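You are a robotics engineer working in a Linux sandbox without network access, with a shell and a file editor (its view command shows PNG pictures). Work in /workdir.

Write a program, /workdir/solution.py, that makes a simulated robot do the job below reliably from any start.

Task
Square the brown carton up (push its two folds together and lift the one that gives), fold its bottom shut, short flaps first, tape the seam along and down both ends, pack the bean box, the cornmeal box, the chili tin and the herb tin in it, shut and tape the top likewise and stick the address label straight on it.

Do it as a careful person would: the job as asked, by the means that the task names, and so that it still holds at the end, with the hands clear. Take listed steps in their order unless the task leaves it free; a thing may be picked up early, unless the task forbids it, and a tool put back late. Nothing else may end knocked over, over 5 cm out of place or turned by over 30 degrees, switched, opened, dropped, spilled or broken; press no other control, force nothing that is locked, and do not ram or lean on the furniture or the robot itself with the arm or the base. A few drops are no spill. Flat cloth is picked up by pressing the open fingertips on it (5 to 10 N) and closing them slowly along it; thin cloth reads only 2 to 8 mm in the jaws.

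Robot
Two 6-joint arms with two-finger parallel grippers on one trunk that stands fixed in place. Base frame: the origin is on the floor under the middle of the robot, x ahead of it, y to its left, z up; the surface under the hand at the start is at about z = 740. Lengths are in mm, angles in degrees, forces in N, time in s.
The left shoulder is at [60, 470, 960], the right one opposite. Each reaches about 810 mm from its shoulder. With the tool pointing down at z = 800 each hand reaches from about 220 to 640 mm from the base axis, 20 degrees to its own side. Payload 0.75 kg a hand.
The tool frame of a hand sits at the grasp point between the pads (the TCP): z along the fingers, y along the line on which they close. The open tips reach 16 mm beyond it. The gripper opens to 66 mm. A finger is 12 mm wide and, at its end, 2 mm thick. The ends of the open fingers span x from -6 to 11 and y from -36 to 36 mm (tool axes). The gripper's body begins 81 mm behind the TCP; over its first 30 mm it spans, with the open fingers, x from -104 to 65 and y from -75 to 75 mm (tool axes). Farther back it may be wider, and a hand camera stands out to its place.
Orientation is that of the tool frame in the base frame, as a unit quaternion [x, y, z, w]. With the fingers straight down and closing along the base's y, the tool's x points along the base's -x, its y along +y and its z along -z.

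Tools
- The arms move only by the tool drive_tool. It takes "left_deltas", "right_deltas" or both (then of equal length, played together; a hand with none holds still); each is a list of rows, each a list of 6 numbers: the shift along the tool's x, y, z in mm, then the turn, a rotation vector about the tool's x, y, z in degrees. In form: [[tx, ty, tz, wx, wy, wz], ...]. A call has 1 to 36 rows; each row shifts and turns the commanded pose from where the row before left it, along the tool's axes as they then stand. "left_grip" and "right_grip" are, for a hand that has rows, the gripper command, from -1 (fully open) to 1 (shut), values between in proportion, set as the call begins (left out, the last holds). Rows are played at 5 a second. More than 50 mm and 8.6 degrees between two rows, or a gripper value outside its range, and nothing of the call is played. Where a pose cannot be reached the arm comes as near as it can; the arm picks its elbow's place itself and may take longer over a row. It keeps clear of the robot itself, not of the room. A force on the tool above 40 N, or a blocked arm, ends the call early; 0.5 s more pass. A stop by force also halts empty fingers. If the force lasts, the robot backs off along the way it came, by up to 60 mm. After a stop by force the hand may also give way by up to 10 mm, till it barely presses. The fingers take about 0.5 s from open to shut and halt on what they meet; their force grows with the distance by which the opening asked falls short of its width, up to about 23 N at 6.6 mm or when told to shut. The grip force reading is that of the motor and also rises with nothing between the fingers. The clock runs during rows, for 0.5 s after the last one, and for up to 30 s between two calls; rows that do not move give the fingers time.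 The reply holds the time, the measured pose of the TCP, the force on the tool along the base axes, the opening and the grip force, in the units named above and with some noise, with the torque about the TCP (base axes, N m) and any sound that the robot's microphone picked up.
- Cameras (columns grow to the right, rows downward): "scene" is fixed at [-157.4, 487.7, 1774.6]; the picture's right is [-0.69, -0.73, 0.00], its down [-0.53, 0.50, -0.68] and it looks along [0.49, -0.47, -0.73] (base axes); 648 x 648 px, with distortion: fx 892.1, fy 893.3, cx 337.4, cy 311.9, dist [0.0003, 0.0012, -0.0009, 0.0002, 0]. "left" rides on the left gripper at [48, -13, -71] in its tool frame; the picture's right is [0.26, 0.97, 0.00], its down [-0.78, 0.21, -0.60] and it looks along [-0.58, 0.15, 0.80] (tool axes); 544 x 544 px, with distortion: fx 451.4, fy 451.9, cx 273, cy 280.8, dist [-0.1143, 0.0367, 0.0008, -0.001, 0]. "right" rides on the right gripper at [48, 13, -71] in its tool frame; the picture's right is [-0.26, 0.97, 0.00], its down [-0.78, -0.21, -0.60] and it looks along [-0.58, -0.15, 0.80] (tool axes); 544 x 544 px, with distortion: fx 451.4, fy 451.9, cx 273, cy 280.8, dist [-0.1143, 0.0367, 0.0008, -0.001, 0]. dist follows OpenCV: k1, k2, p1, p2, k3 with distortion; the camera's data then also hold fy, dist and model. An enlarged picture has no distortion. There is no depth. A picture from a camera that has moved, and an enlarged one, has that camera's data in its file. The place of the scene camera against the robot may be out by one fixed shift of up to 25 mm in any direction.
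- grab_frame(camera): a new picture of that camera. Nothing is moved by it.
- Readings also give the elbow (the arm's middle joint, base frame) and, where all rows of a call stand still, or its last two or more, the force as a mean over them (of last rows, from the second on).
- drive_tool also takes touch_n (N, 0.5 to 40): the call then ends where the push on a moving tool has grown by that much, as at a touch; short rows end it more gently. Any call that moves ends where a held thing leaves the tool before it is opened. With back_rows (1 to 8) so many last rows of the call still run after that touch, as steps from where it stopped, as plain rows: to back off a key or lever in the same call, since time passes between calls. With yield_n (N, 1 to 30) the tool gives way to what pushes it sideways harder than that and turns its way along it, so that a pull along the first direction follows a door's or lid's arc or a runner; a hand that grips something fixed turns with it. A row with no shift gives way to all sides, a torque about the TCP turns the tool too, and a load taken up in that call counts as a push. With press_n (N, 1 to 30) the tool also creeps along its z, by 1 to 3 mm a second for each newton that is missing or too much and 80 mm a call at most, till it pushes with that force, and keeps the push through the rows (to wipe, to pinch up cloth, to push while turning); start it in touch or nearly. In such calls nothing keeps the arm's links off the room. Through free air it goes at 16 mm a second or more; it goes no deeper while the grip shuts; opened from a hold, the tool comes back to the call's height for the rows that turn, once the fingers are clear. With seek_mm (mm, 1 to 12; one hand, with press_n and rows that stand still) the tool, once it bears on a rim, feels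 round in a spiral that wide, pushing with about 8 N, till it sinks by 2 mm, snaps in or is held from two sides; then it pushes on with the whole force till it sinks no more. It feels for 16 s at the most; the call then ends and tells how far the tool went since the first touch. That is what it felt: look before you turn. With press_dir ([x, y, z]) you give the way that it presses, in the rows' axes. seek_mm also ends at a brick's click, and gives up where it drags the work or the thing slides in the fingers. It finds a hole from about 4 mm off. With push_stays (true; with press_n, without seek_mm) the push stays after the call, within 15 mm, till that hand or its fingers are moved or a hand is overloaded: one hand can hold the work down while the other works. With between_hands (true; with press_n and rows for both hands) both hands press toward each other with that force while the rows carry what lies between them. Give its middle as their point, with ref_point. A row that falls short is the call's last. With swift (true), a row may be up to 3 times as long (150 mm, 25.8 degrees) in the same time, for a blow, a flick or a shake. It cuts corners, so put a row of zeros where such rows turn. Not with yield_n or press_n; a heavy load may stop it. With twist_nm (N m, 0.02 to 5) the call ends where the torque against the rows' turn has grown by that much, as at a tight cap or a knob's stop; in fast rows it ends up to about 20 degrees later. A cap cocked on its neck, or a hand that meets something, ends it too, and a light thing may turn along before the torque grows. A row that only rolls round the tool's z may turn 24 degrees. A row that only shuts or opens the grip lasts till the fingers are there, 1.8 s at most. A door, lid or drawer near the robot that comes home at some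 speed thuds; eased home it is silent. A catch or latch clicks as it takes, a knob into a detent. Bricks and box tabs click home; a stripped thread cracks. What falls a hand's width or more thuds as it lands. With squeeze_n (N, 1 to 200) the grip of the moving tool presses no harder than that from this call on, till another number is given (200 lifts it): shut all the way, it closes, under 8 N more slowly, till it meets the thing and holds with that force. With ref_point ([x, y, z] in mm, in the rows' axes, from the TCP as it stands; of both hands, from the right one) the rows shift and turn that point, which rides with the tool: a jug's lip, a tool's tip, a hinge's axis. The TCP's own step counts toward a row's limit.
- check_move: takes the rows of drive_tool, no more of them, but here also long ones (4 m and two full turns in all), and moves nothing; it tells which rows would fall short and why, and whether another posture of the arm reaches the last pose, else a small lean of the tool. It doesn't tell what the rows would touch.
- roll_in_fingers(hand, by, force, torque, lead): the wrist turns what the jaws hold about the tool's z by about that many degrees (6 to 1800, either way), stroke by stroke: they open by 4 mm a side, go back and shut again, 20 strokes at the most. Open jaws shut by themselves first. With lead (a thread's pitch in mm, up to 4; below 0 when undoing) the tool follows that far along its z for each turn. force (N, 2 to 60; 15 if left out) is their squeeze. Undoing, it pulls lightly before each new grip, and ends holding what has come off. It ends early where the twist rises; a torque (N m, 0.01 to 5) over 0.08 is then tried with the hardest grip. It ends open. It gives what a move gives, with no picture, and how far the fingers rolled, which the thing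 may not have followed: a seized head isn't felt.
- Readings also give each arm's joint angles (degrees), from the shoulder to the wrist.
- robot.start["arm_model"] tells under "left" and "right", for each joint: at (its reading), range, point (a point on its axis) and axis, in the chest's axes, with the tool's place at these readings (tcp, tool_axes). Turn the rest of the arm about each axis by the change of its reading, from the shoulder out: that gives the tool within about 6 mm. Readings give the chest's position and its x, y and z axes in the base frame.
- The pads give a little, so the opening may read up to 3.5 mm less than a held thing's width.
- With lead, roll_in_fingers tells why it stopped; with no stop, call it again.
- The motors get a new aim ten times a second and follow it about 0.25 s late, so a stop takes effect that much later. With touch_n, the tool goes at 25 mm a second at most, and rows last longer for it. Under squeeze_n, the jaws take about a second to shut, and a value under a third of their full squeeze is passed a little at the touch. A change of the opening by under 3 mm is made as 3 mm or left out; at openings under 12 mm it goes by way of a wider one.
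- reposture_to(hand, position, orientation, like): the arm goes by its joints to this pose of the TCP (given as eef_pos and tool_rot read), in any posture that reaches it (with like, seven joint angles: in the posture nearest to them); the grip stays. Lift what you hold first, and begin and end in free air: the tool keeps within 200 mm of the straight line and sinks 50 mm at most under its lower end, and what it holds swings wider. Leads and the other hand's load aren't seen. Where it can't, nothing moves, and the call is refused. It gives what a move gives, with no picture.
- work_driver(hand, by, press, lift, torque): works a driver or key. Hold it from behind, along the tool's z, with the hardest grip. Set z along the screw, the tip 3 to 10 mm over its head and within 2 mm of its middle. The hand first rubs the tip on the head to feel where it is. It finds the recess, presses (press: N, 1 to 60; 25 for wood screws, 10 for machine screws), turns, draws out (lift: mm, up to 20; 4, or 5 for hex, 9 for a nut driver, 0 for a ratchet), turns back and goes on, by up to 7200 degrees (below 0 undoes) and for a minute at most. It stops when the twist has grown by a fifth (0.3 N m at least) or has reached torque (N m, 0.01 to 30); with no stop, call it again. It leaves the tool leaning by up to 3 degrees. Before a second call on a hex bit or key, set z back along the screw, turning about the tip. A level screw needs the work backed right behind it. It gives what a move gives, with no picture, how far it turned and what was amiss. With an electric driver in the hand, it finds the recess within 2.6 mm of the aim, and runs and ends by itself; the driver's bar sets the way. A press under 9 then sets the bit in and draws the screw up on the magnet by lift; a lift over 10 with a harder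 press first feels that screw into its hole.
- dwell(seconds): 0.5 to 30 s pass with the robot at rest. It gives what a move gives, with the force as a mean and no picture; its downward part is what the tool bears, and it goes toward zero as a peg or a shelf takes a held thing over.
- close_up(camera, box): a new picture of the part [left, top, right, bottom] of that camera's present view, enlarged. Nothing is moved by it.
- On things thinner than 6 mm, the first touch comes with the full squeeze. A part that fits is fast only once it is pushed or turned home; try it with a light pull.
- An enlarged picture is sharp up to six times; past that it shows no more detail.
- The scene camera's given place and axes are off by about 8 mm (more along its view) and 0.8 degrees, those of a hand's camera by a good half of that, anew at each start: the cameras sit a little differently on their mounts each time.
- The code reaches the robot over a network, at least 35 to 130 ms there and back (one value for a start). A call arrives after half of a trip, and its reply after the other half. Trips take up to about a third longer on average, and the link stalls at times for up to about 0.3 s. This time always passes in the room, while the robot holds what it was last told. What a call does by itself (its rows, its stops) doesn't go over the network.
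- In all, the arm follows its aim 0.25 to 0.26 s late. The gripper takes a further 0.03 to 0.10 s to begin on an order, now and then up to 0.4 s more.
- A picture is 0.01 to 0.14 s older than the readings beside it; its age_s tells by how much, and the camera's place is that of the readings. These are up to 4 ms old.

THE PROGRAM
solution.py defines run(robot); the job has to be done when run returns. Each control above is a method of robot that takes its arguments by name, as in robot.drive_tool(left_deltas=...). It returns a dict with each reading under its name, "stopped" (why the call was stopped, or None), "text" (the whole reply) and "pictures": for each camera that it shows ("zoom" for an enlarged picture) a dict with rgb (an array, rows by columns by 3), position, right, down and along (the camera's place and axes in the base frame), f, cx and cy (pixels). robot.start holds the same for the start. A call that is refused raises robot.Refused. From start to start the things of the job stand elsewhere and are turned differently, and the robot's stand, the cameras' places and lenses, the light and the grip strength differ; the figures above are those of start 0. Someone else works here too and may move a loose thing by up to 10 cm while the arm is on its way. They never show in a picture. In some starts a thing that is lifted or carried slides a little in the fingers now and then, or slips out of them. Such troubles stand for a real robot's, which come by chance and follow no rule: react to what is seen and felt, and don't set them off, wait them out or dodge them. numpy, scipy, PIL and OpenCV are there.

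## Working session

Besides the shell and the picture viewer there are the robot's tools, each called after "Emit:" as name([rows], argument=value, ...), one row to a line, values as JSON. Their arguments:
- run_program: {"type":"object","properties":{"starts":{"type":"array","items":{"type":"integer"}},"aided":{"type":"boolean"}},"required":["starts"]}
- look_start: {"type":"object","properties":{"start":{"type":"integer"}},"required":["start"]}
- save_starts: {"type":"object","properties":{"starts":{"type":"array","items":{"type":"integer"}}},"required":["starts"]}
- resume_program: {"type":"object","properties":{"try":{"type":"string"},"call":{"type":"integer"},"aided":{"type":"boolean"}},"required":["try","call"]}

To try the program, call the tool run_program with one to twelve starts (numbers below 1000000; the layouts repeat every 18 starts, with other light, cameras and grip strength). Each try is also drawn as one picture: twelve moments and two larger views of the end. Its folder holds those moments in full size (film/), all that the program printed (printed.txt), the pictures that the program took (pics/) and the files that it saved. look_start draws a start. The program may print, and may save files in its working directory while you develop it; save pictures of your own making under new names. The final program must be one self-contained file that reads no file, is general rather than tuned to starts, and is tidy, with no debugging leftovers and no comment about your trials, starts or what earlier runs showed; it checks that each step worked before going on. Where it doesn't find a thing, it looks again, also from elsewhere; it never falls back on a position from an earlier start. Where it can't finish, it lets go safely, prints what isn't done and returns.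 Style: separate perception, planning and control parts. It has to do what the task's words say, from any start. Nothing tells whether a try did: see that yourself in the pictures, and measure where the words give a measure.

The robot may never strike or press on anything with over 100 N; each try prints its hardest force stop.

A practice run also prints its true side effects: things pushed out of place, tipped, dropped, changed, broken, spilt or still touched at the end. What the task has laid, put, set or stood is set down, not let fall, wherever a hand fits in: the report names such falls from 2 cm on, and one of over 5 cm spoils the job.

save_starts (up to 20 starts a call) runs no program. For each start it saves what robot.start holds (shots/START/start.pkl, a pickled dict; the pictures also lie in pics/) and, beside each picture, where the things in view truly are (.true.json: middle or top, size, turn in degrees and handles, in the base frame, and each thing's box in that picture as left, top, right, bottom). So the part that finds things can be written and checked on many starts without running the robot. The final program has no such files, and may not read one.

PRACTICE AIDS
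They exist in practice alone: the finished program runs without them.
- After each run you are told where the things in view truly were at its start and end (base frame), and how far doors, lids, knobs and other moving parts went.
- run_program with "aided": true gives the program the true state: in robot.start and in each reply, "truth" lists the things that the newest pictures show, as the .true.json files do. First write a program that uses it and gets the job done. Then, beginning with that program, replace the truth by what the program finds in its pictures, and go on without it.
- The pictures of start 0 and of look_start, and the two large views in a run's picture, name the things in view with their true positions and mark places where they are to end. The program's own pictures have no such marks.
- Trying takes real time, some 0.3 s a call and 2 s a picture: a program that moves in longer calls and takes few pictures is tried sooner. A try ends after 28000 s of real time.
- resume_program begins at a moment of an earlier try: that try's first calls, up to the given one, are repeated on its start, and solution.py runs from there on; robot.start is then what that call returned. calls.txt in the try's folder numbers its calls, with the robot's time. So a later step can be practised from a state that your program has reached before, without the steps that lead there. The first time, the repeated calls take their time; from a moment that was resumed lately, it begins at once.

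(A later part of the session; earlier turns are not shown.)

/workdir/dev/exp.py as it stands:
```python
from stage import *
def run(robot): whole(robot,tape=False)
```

View /workdir/pics/a.jpg

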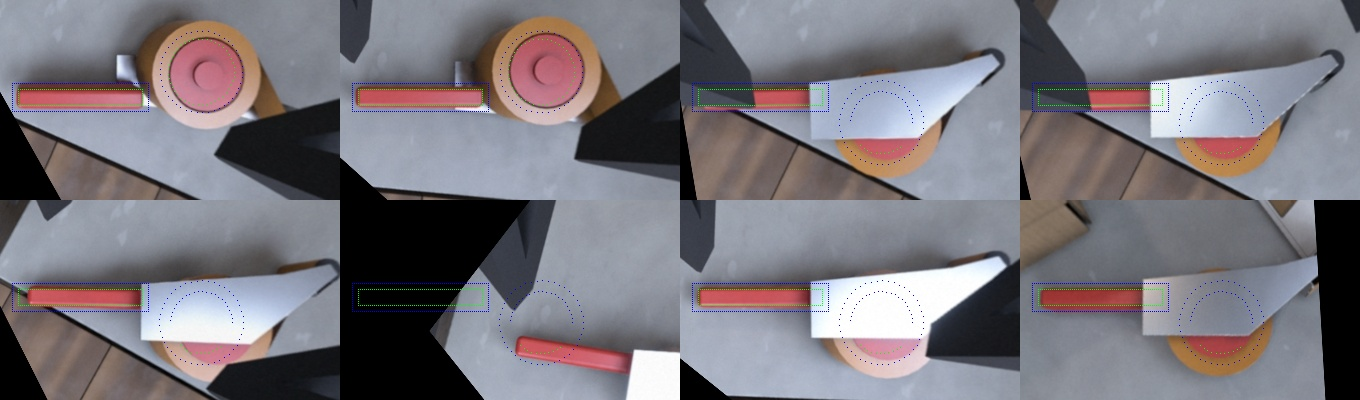

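```bash
cd /workdir; ls; wc -l parts/*.py; cat solution.py
```

```text
build
dev
last
parts
pics
py
runs
shots
solution.py
start0
sum
    19 parts/00_head.py
   135 parts/10_geometry.py
   111 parts/20_arm.py
   174 parts/30_things.py
   190 parts/40_views.py
   195 parts/45_finding.py
    80 parts/50_routes.py
   201 parts/55_moves.py
   169 parts/57_choices.py
   203 parts/60_control.py
   225 parts/65_skills.py
   675 parts/70_job.py
    21 parts/80_run.py
  2398 total
import sys, shutil, traceback
sys.path.insert(0,'/workdir/dev')
def run(robot):
    shutil.copy('/workdir/dev/exp.py','exp_used.txt'); shutil.copy('/workdir/dev/sol.py','sol_used.txt')
    import exp
    try: exp.run(robot)
    except Exception: exp.log(traceback.format_exc()[-900:])
```

```bash
cd /workdir; cat parts/00_head.py parts/30_things.py parts/45_finding.py
```

```text
"""Squares a carton up, tapes its bottom, packs it, tapes its top and labels it.

The file has five parts: geometry, models (of the arms and of the things), perception, planning and control; the
job that uses them comes last. Lengths are in mm, angles in degrees and forces in N, all in the base frame.
"""
import contextlib
import itertools
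from collections import namedtuple

import cv2
import numpy as np
from scipy import ndimage, sparse
from scipy.sparse.csgraph import dijkstra
from scipy.spatial import cKDTree
from scipy.spatial.transform import Rotation


class Trouble(Exception):
    """A step did not go as planned."""
# ======================================================================================================================
# Models: the things
# ======================================================================================================================

TABLE = 740.0
BASE = Pose()
TABLE_BLOCK, PLATFORM = Box(BASE, (150, -1200, 0), (1200, 1200, TABLE)), Box(BASE, (-500, -700, 0), (185, 700, 830))
COLUMNS = [Box(Pose(Chain(hand).shoulder), (-55, -55, -130), (55, 55, 60)) for hand in HANDS]

FAR, LEFT, NEAR, RIGHT, TOP = range(5)
CARD, HALF_LENGTH, HALF_WIDTH, WALL, FLAP = 3.5, 110.0, 75.0, 101.0, 75.5
# Tape is heard to come off the gun once for each stretch of about this length. It goes so far down each end.
TAPE_STRETCH, END_TAPE = 18.3, 50.0


class Carton:
    """The carton as panels. Its frame sits amid the rim that is worked on, z out of that end and x along the seam.

    corner is the angle between the walls (90 when square); upper and lower are the flaps' angles at that end and at
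    the other one, 0 in line with their walls and 90 shut.
    """

    def __init__(self, pose, corner=90.0, upper=(0, 0, 0, 0), lower=(0, 0, 0, 0)):
        self.pose, self.corner, self.upper, self.lower = pose, corner, vec(*upper), vec(*lower)

    @classmethod
    def lying(cls, spot, corner):
        """On a long wall, whose middle and long edge the level frame spot gives, its bottom flaps toward -x."""
        middle = vec(-WALL / 2, -HALF_WIDTH * cosd(corner), CARD + HALF_WIDTH * sind(corner))
        return cls(spot @ Pose(middle, axes(-X, x=Y)), corner)

    @classmethod
    def standing(cls, spot, corner, upper, upright):
        """On its shut bottom, or else on its top flaps, over the level frame spot."""
        height = WALL + (CARD / 2 if upright else FLAP)
        return cls(spot @ Pose(Z * height), corner, upper, [90 * upright] * 4)

    def wall(self, side):
        """The frame amid a wall's upper hinge: y along it, x outward. Also the wall's half length and its inset."""
        across = vec(cosd(self.corner), sind(self.corner), 0)
        out, middle, half, inset = ((np.cross(across, Z), X * HALF_LENGTH, HALF_WIDTH, CARD) if side in (FAR, NEAR)
                                    else (Y, across * HALF_WIDTH, HALF_LENGTH, 0))
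        sign = 1 if side in (FAR, LEFT) else -1
        return self.pose @ Pose(sign * (middle + out * CARD / 2) - Z * inset, axes(Z, x=sign * out)), half, inset

    def hinge(self, side):
        return self.wall(side)[0]

    def flap(self, side, angle=None):
        frame, half, inset = self.wall(side)
        turn = Pose(R=rot(Y, -(self.upper[side] if angle is None else angle)))
        half -= 3 if inset else 1
        return Box(frame @ turn, (-CARD / 2, -half, 0), (CARD / 2, half, FLAP))

    def body(self):
        """The walls, and the lower flaps with them."""
        panels = []
        for side in range(4):
            frame, half, inset = self.wall(side)
            depth = WALL - 2 * inset
            panels.append(Box(frame, (-CARD / 2, -half, -depth), (CARD / 2, half, 0)))
            half -= 3 if inset else 1
            panels.append(Box(frame @ Pose(-Z * depth, rot(Y, self.lower[side])), (-CARD / 2, -half, -FLAP),
                              (CARD / 2, half, 0)))
        return panels

    def blocks(self, without=()):
        return self.body() + [self.flap(side) for side in range(4) if side not in without]

    def solids(self):
        return [block.corners() for block in self.blocks()]

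    def stretches(self, face):
        """Frames amid each stretch of tape on a face, x out of the face and y across the tape."""
        if face == TOP:
            middles = np.arange(TAPE_STRETCH / 2 - HALF_LENGTH, HALF_LENGTH, TAPE_STRETCH)
            return [self.pose @ Pose((along, 0, CARD / 2), axes(X, x=Z)) for along in middles]
        return [self.hinge(face) @ Pose((CARD / 2, 0, CARD - END_TAPE * share)) for share in (1 / 6, 1 / 2, 5 / 6)]

    def moved(self, shift):
        return Carton(self.pose.moved(shift), self.corner, self.upper, self.lower)

    def with_flaps(self, angles):
        """The same carton with the upper flaps of a dict at other angles."""
        return Carton(self.pose, self.corner, [angles.get(side, self.upper[side]) for side in range(4)], self.lower)


def rectangle(x, y, z, middle=(0, 0)):
    """Points round a level rectangle of these half sides."""
    along, across = np.arange(-x, x, 1.0), np.arange(-y, y, 1.0)
    sides = [(t, y) for t in along] + [(-t, -y) for t in along] + [(x, -t) for t in across] + [(-x, t) for t in across]
    return np.c_[np.add(sides, middle), np.full(len(sides), z)]


def circle(radius, z, middle=(0, 0), count=90):
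    angles = np.linspace(0, 360, count, endpoint=False)
    return np.c_[middle[0] + radius * cosd(angles), middle[1] + radius * sind(angles), np.full(count, z)]


# A loose thing as it lies, in a level frame on the table: blocks that hold it, the marks of its top (tint, weight,
# points), the turn after which it looks the same, the cell that it is sought with, the least score of a find, and how
# wide it is between the fingers.
Kind = namedtuple("Kind", "blocks marks period cell least width")
GOODS_HEIGHT, GOODS_WIDTH, LABEL_HEIGHT, GUN_HEIGHT = 40.0, 50.0, 75.5, 29.0


def goods_kind(hue, length, width, height):
    """A box or, as long as it is wide, a tin: a white top in a coloured frame."""
    def ring(inset):
        if length == width:
            return circle(width / 2 - inset, height)
        return rectangle(length / 2 - inset, width / 2 - inset, height)

    marks = [(hue, 1, ring(1.5)), (hue, -0.8, ring(5.5)), ("bright", 0.6, ring(5.5)), ("bright", -0.6, ring(1.5))]
    block = (-length / 2, -width / 2, 0), (length / 2, width / 2, height)
    return Kind([block], marks, 0 if length == width else 180, 2.5, 0.55, width)


def goods_lies(hue, length):
    """A box or tin as it stands, and on its side."""
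    return [goods_kind(hue, length, GOODS_WIDTH, GOODS_HEIGHT), goods_kind(hue, length, GOODS_HEIGHT, GOODS_WIDTH)]


GOODS = {"bean box": goods_lies("blue", 105), "cornmeal box": goods_lies("yellow", 105),
         "chili tin": goods_lies("red", 50), "herb tin": goods_lies("green", 50)}

# The label on its feeder: the frame lies under the label's middle, x from its free end toward the feeder.
LABEL = Kind([((-36, -61, 0), (87, 61, LABEL_HEIGHT)), ((-70, -50, 60), (0, 50, LABEL_HEIGHT))],
             [("bright", 1, rectangle(55, 36, LABEL_HEIGHT)), ("bright", -0.7, rectangle(59, 40, LABEL_HEIGHT)),
              ("bright", -0.6, rectangle(46, 49, LABEL_HEIGHT, (26, 0))[46 + 46:])], 360, 3.0, 0.2, 0)

STUCK_LABEL = Kind([], [("bright", 1, rectangle(55, 36, 0)), ("bright", -1, rectangle(60, 41, 0))], 180, 3.0, 0.25, 0)

# The tape gun on its side plate: the frame lies under the roller, x from the handle toward the roller, y toward the
# roll. Overturned, it has its handle at the same place in the frame, and the plate hides most of the roll's red hub.
HANDLE, HANDLE_WIDTH, ROLL, OVERTURNED_ROLL = (-230, 32.6), 22.0, (-108.5, 58), (-108.5, 7.2)
HANDLE_MARKS = [("red", 1, rectangle(62, 8, 45, HANDLE)), ("red", -0.5, rectangle(68, 14, 45, HANDLE))]
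GUN = Kind([((-295, 21, 13), (-165, 44, 45)), ((-165, 3, 0), (-53, 113, 58)), ((-60, -12, 0), (12, 45, 58))],
           HANDLE_MARKS + [("red", 1, circle(33, 56, ROLL)), ("red", -1, circle(41, 56, ROLL))], 360, 4.0, 0.9, HANDLE_WIDTH)
OVERTURNED_GUN = GUN._replace(
    blocks=[GUN.blocks[0], ((-170, -48, 0), (-53, 72, 58)), ((-60, 10, 0), (12, 77, 58))],
    marks=HANDLE_MARKS + [("red", 1, circle(31, 56, OVERTURNED_ROLL)[57:79]), ("red", -0.5, circle(42, 56, OVERTURNED_ROLL)),
                          ("red", -0.5, circle(31, 56, OVERTURNED_ROLL)[:45])])

# The flat carton, in the frame of Carton.lying.
FLAT = Kind([((-126, -262, 0), (126, 112, 12))],
            [("brown", 1, rectangle(120, 180, 8, (0, -75))), ("brown", -1, rectangle(133, 192, 8, (0, -75)))], 180, 6.0, 0.4, 0)

# The ways in which each loose thing may lie: as it should, and after a fall.
LIES = {**GOODS, "label": [LABEL], "tape gun": [GUN, OVERTURNED_GUN], "flat carton": [FLAT]}

# Until the table has been seen, all of it counts as laden, and its far side as walled off.
UNSEEN = [Box(BASE, (150, -1200, 0), (1200, 1200, 835)), Box(Pose((570, 0, TABLE), rot(Y, 12)), (0, -900, 0), (300, 900, 340))]


def blocks_of(kind, spot):
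    return [Box(spot, low, high) for low, high in kind.blocks]


class Scene:
    """What is known of the room: fixed blocks, the spot and lie of each loose thing, and the opened carton."""

    def __init__(self):
        self.fixed, self.spots, self.carton, self.bare = UNSEEN, {}, None, None
        self.kinds = {name: lies[0] for name, lies in LIES.items()}

    def blocks_of(self, name):
        return blocks_of(self.kinds[name], self.spots[name])

    def blocks(self, without=()):
        """All that is in the way, but for the named things; "table" and "carton" may be named too."""
        blocks = [PLATFORM, *COLUMNS] + self.fixed + ([] if "table" in without else [TABLE_BLOCK])
        blocks += [block for name in self.spots if name not in without for block in self.blocks_of(name)]
        return blocks if self.carton is None or "carton" in without else blocks + self.carton.blocks()
# ======================================================================================================================
# Perception: finding the things
# ======================================================================================================================

def plan_picture(views, tint, grid):
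    """The mean of a tint over the views that see each point of a level grid; near and steep views count most."""
    total, weights = np.zeros(grid.shape[:2]), np.full(grid.shape[:2], 1e-12)
    for view in views:
        pixels, reach = view.project(grid), view.pose.p - grid
        weight = (view.sample(view.open, pixels) > 0.99) * (reach[..., 2] / np.sum(reach ** 2, -1)) ** 2
        total += weight * view.sample(view.tint(tint), pixels)
        weights += weight
    return (total / weights).astype(np.float32)


def slide(views, marks, about, span, turns, cell):
    """Slides a pattern of marks over the plan near a level frame; gives the frame where it fits best and its score."""
    size = int(max(norm(points[:, :2]).max() for _, _, points in marks) / cell) + 1
    ticks = cell * np.arange(-size - int(span / cell), size + int(span / cell) + 1)
    grid = about.p + np.stack(np.meshgrid(ticks, ticks, [0], indexing="ij"), -1)[:, :, 0]
    layers = {(tint, points[0, 2]) for tint, _, points in marks}
    plans = {(tint, z): cv2.GaussianBlur(plan_picture(views, tint, grid + Z * z), (0, 0), 0.7) for tint, z in layers}
    best = -np.inf, about
    for turn in turns:
        kernels = {layer: np.zeros((2 * size + 1,) * 2, np.float32) for layer in layers}
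        for tint, weight, points in marks:
            cells = np.round(points @ rot(Z, about.yaw + turn).T / cell).astype(int) + size
            np.add.at(kernels[tint, points[0, 2]], (cells[:, 0], cells[:, 1]), weight / len(points))
        scores = sum(cv2.filter2D(plans[layer], -1, kernels[layer]) for layer in layers)[size:-size, size:-size]
        i, j = np.unravel_index(scores.argmax(), scores.shape)
        if scores[i, j] > best[0]:
            best = float(scores[i, j]), level(*grid[size + i, size + j], about.yaw + turn)
    return best[::-1]


def match(views, kind, about, span, swing=180):
    """Where within span of a level frame a thing of a kind fits the views best, and its score there."""
    reach = max(norm(points[:, :2]).max() for _, _, points in kind.marks)
    swing, step = min(swing, kind.period / 2), np.degrees(kind.cell / reach)
    spot, _ = slide(views, kind.marks, about, span, np.arange(-swing, swing + step, 1.5 * step), kind.cell)
    turns = np.linspace(-1, 1, 13) * step if kind.period else [0]
    return slide(views, kind.marks, spot, 1.5 * kind.cell, turns, max(0.7, kind.cell / 5))


def find(views, kind, about, span, swing=180):
    """Where a thing of a kind stands within span of a level frame; None if it is not seen there."""
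    spot, score = match(views, kind, about, span, swing)
    return spot if score > kind.least else None


def find_strayed(views, name, about, span):
    """The spot and lie of a thing that has been moved or has fallen, or None; a box or tin may lie on something else."""
    rises = (0, GOODS_HEIGHT, LABEL_HEIGHT) if name in GOODS else (0,)
    frames = [level(*about.p[:2], TABLE + rise, about.yaw) for rise in rises]
    spot, score, kind = max(((*match(views, kind, frame, span), kind) for kind in LIES[name] for frame in frames),
                            key=lambda found: found[1] - found[2].least)
    return (spot, kind) if score > kind.least else None


def bare_places(views, flat):
    """Points of the table, 10 mm apart, that were seen and have no wooden tray near them; flat is the carton's spot."""
    grid = np.stack(np.meshgrid(np.arange(240, 700, 10), np.arange(-200, 520, 10), [TABLE + 10], indexing="ij"), -1)[:, :, 0]
    seen = np.any([view.sees(grid) for view in views], 0)
    brown = plan_picture(views, "brown", grid) * (blocks_of(FLAT, flat)[0].distance(grid) > 10)
    wooden = ndimage.binary_opening(ndimage.uniform_filter(brown, 3) > 0.3, np.ones((7, 7)))
    return grid[seen & ~ndimage.binary_dilation(wooden, iterations=2)][:, :2]


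def outline(view, solids):
    """Points on the outer outline of convex solids, as mixes of their corners, with their pixels and outward normals."""
    mask, pixels, first, rows = np.zeros((view.size,) * 2, np.float32), view.project(np.vstack(solids)), 0, []
    for corners in solids:
        view.fill(mask, corners)
        ring = first + cv2.convexHull(pixels[first:first + len(corners)].astype(np.float32), returnPoints=False)[:, 0]
        for a, b in zip(ring, np.roll(ring, -1)):
            count = int(min(norm(pixels[b] - pixels[a]), 900) / 9 + 0.5)
            rows += [(a, b, (k + 0.5) / count) for k in range(count)]
        first += len(corners)
    a, b, share = np.reshape(rows, (-1, 3)).T
    a, b, corner = a.astype(int), b.astype(int), np.eye(first)
    mix = corner[a] * (1 - share[:, None]) + corner[b] * share[:, None]
    places, normals = view.project(mix @ np.vstack(solids)), unit((pixels[b] - pixels[a])[:, ::-1] * (1, -1))
    keep = np.ones(len(places), bool)
    for out in (-5, 2, 6):
        probe = places + out * normals
        keep &= (view.sample(view.open, probe) > 0.99) & ((view.sample(mask, probe) < 0.5) | (out < 0))
    return mix[keep], places[keep], normals[keep]


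def edge_offsets(view, tint, places, normals, reach):
    """How far along each normal the tint ends; nan where it shows no edge within reach."""
    steps = np.arange(-reach - 4, reach + 5)
    pixels = places[:, None] + steps[:, None] * normals[:, None]
    profile = view.sample(view.tint(tint), pixels)
    drop = -ndimage.gaussian_filter1d(profile, 1.3, order=1) * (view.sample(view.open, pixels + 4 * normals[:, None]) > 0.99)
    peak = 4 + np.argmax((drop * np.exp(-0.5 * (steps / reach) ** 2))[:, 4:-4], 1)
    before, top, after = (drop[np.arange(len(drop)), peak + k] for k in (-1, 0, 1))
    fine = (after - before) / np.maximum(2 * (2 * top - before - after), 1e-6)
    return np.where((top > 0.06) & (top >= np.maximum(before, after)), steps[peak] + fine, np.nan)


def likeness(views, tint, solids):
    """By how much the tint that solids cover in the views outweighs the lack of it, as a share of the pictures."""
    total = 0.0
    for view in views:
        mask = np.zeros((view.size // 4,) * 2, np.float32)
        for corners in solids:
            view.fill(mask, corners)
        total += np.mean(mask * view.open[2::4, 2::4] * (2 * np.minimum(1.5 * view.tint(tint)[2::4, 2::4], 1) - 1))
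    return total


def climb(views, tint, model, starts, spread):
    """Steps a model's values for as long as its likeness to the views grows; the first of the starts is expected."""
    def merit(values):
        return likeness(views, tint, model(values)) - 6e-4 * np.sum(np.abs(values - vec(*starts[0])) / spread)

    best, values = max(((merit(start), vec(*start)) for start in starts), key=lambda pair: pair[0])
    for size in (1, 0.5, 0.25):
        for _ in range(8):
            trials = [values + sign * size * step for step in np.diag(spread) for sign in (-1, 1)]
            merits = [merit(trial) for trial in trials]
            if max(merits) < best + 1e-4:
                break
            best, values = max(merits), trials[np.argmax(merits)]
    return values


def fit_outline(views, tint, model, guess, spread, reaches=(20, 14, 9, 6, 5, 5)):
    """Bends a model's outline onto the edges of a tint.

    model gives the solids for some values; these start from guess and are known to about spread.
    Gives the values, how uncertain they remain, and the share of the outline that lies on an edge.
    """
    guess, spread = vec(*guess), vec(*spread)
    values = guess.copy()
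    for reach in reaches:
        solids = model(values)
        nudged = [np.vstack(model(values + 0.01 * change)) for change in np.diag(spread)]
        slopes, misses = [], []
        for view in views:
            mix, places, normals = outline(view, solids)
            misses.append(edge_offsets(view, tint, places, normals, reach))
            slopes.append(np.stack([np.sum((view.project(mix @ c) - places) * normals, 1) / 0.01 for c in nudged], 1))
        slopes, misses = np.vstack(slopes), np.concatenate(misses)
        found, step, scale = np.isfinite(misses), np.zeros(len(values)), reach / 4
        misses = np.nan_to_num(misses)
        for _ in range(4):
            weights = found / (1 + ((misses - slopes @ step) / scale) ** 2) / (12 * scale ** 2)
            normal = slopes.T @ (weights[:, None] * slopes) + np.eye(len(values))
            step = np.linalg.solve(normal, slopes.T @ (weights * misses) + (guess - values) / spread)
        values += step * spread
    agreeing = np.sum(found & (np.abs(misses - slopes @ step) < 4)) / max(len(misses), 30)
    return values, spread * np.sqrt(np.diag(np.linalg.inv(normal))), agreeing


def find_carton(views, build, starts, spread):
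    """The values for which build gives the carton that the views show; None if its outline does not agree."""
    def model(values):
        return build(values).solids()

    values, _, agreeing = fit_outline(views, "brown", model, climb(views, "brown", model, starts, spread), spread)
    return values if agreeing > 0.6 else None


def align(view, carton):
    """The carton shifted a little, so that its outline lies on that in one view."""
    shift, _, _ = fit_outline([view], "brown", lambda shift: carton.moved(shift).solids(), (0, 0, 0), (5, 5, 3), (12, 8, 5))
    return carton.moved(shift)


def tape_contrast(view, stretch):
    """How much the middle of a stretch differs from the card on both sides, in hue or by glare; nan if it is not in view."""
    bands = np.array([[stretch @ vec(0, middle + y, z) for y in range(-5, 6) for z in range(-3, 4)]
                      for middle in (-38, -12, 12, 38)])
    if not view.sees(bands).all() or stretch.x @ unit(view.pose.p - stretch.p) < 0.15:
        return np.nan
    pixels = view.project(bands)
    red, green, blue = (np.log(np.median(view.sample(view.rgb[..., k], pixels), 1) + 8) for k in range(3))
    warmth, light = (np.sort(value[1:3] - value[[0, 3]]) for value in (red - blue, green))
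    return max(warmth[0], -warmth[1], light[0] - 0.1)


def find_leaflet(points):
    """A block round the upright sheet that most of the high marks beyond the things lie on."""
    high = points[(points[:, 2] > TABLE + 15) & (points[:, 0] > 560) & (points[:, 0] < 950)]
    trios = high[np.random.default_rng(0).integers(len(high), size=(300, 3))]
    normals = unit(np.cross(trios[:, 1] - trios[:, 0], trios[:, 2] - trios[:, 0]))
    near = np.abs(normals @ high.T - np.sum(normals * trios[:, 0], 1)[:, None]) < 3
    sheet = high[near[np.argmax(near.sum(1) * (np.abs(normals[:, 0]) > 0.5))]]
    back = np.linalg.svd(sheet - sheet.mean(0), full_matrices=False)[2][2]
    back *= np.sign(back[0])
    frame = Pose(sheet.mean(0), axes(Z - back * back[2], x=back))
    local = frame.inv() @ sheet
    return Box(frame, local.min(0) - (0, 45, 120), local.max(0) + (120, 45, 30))
```

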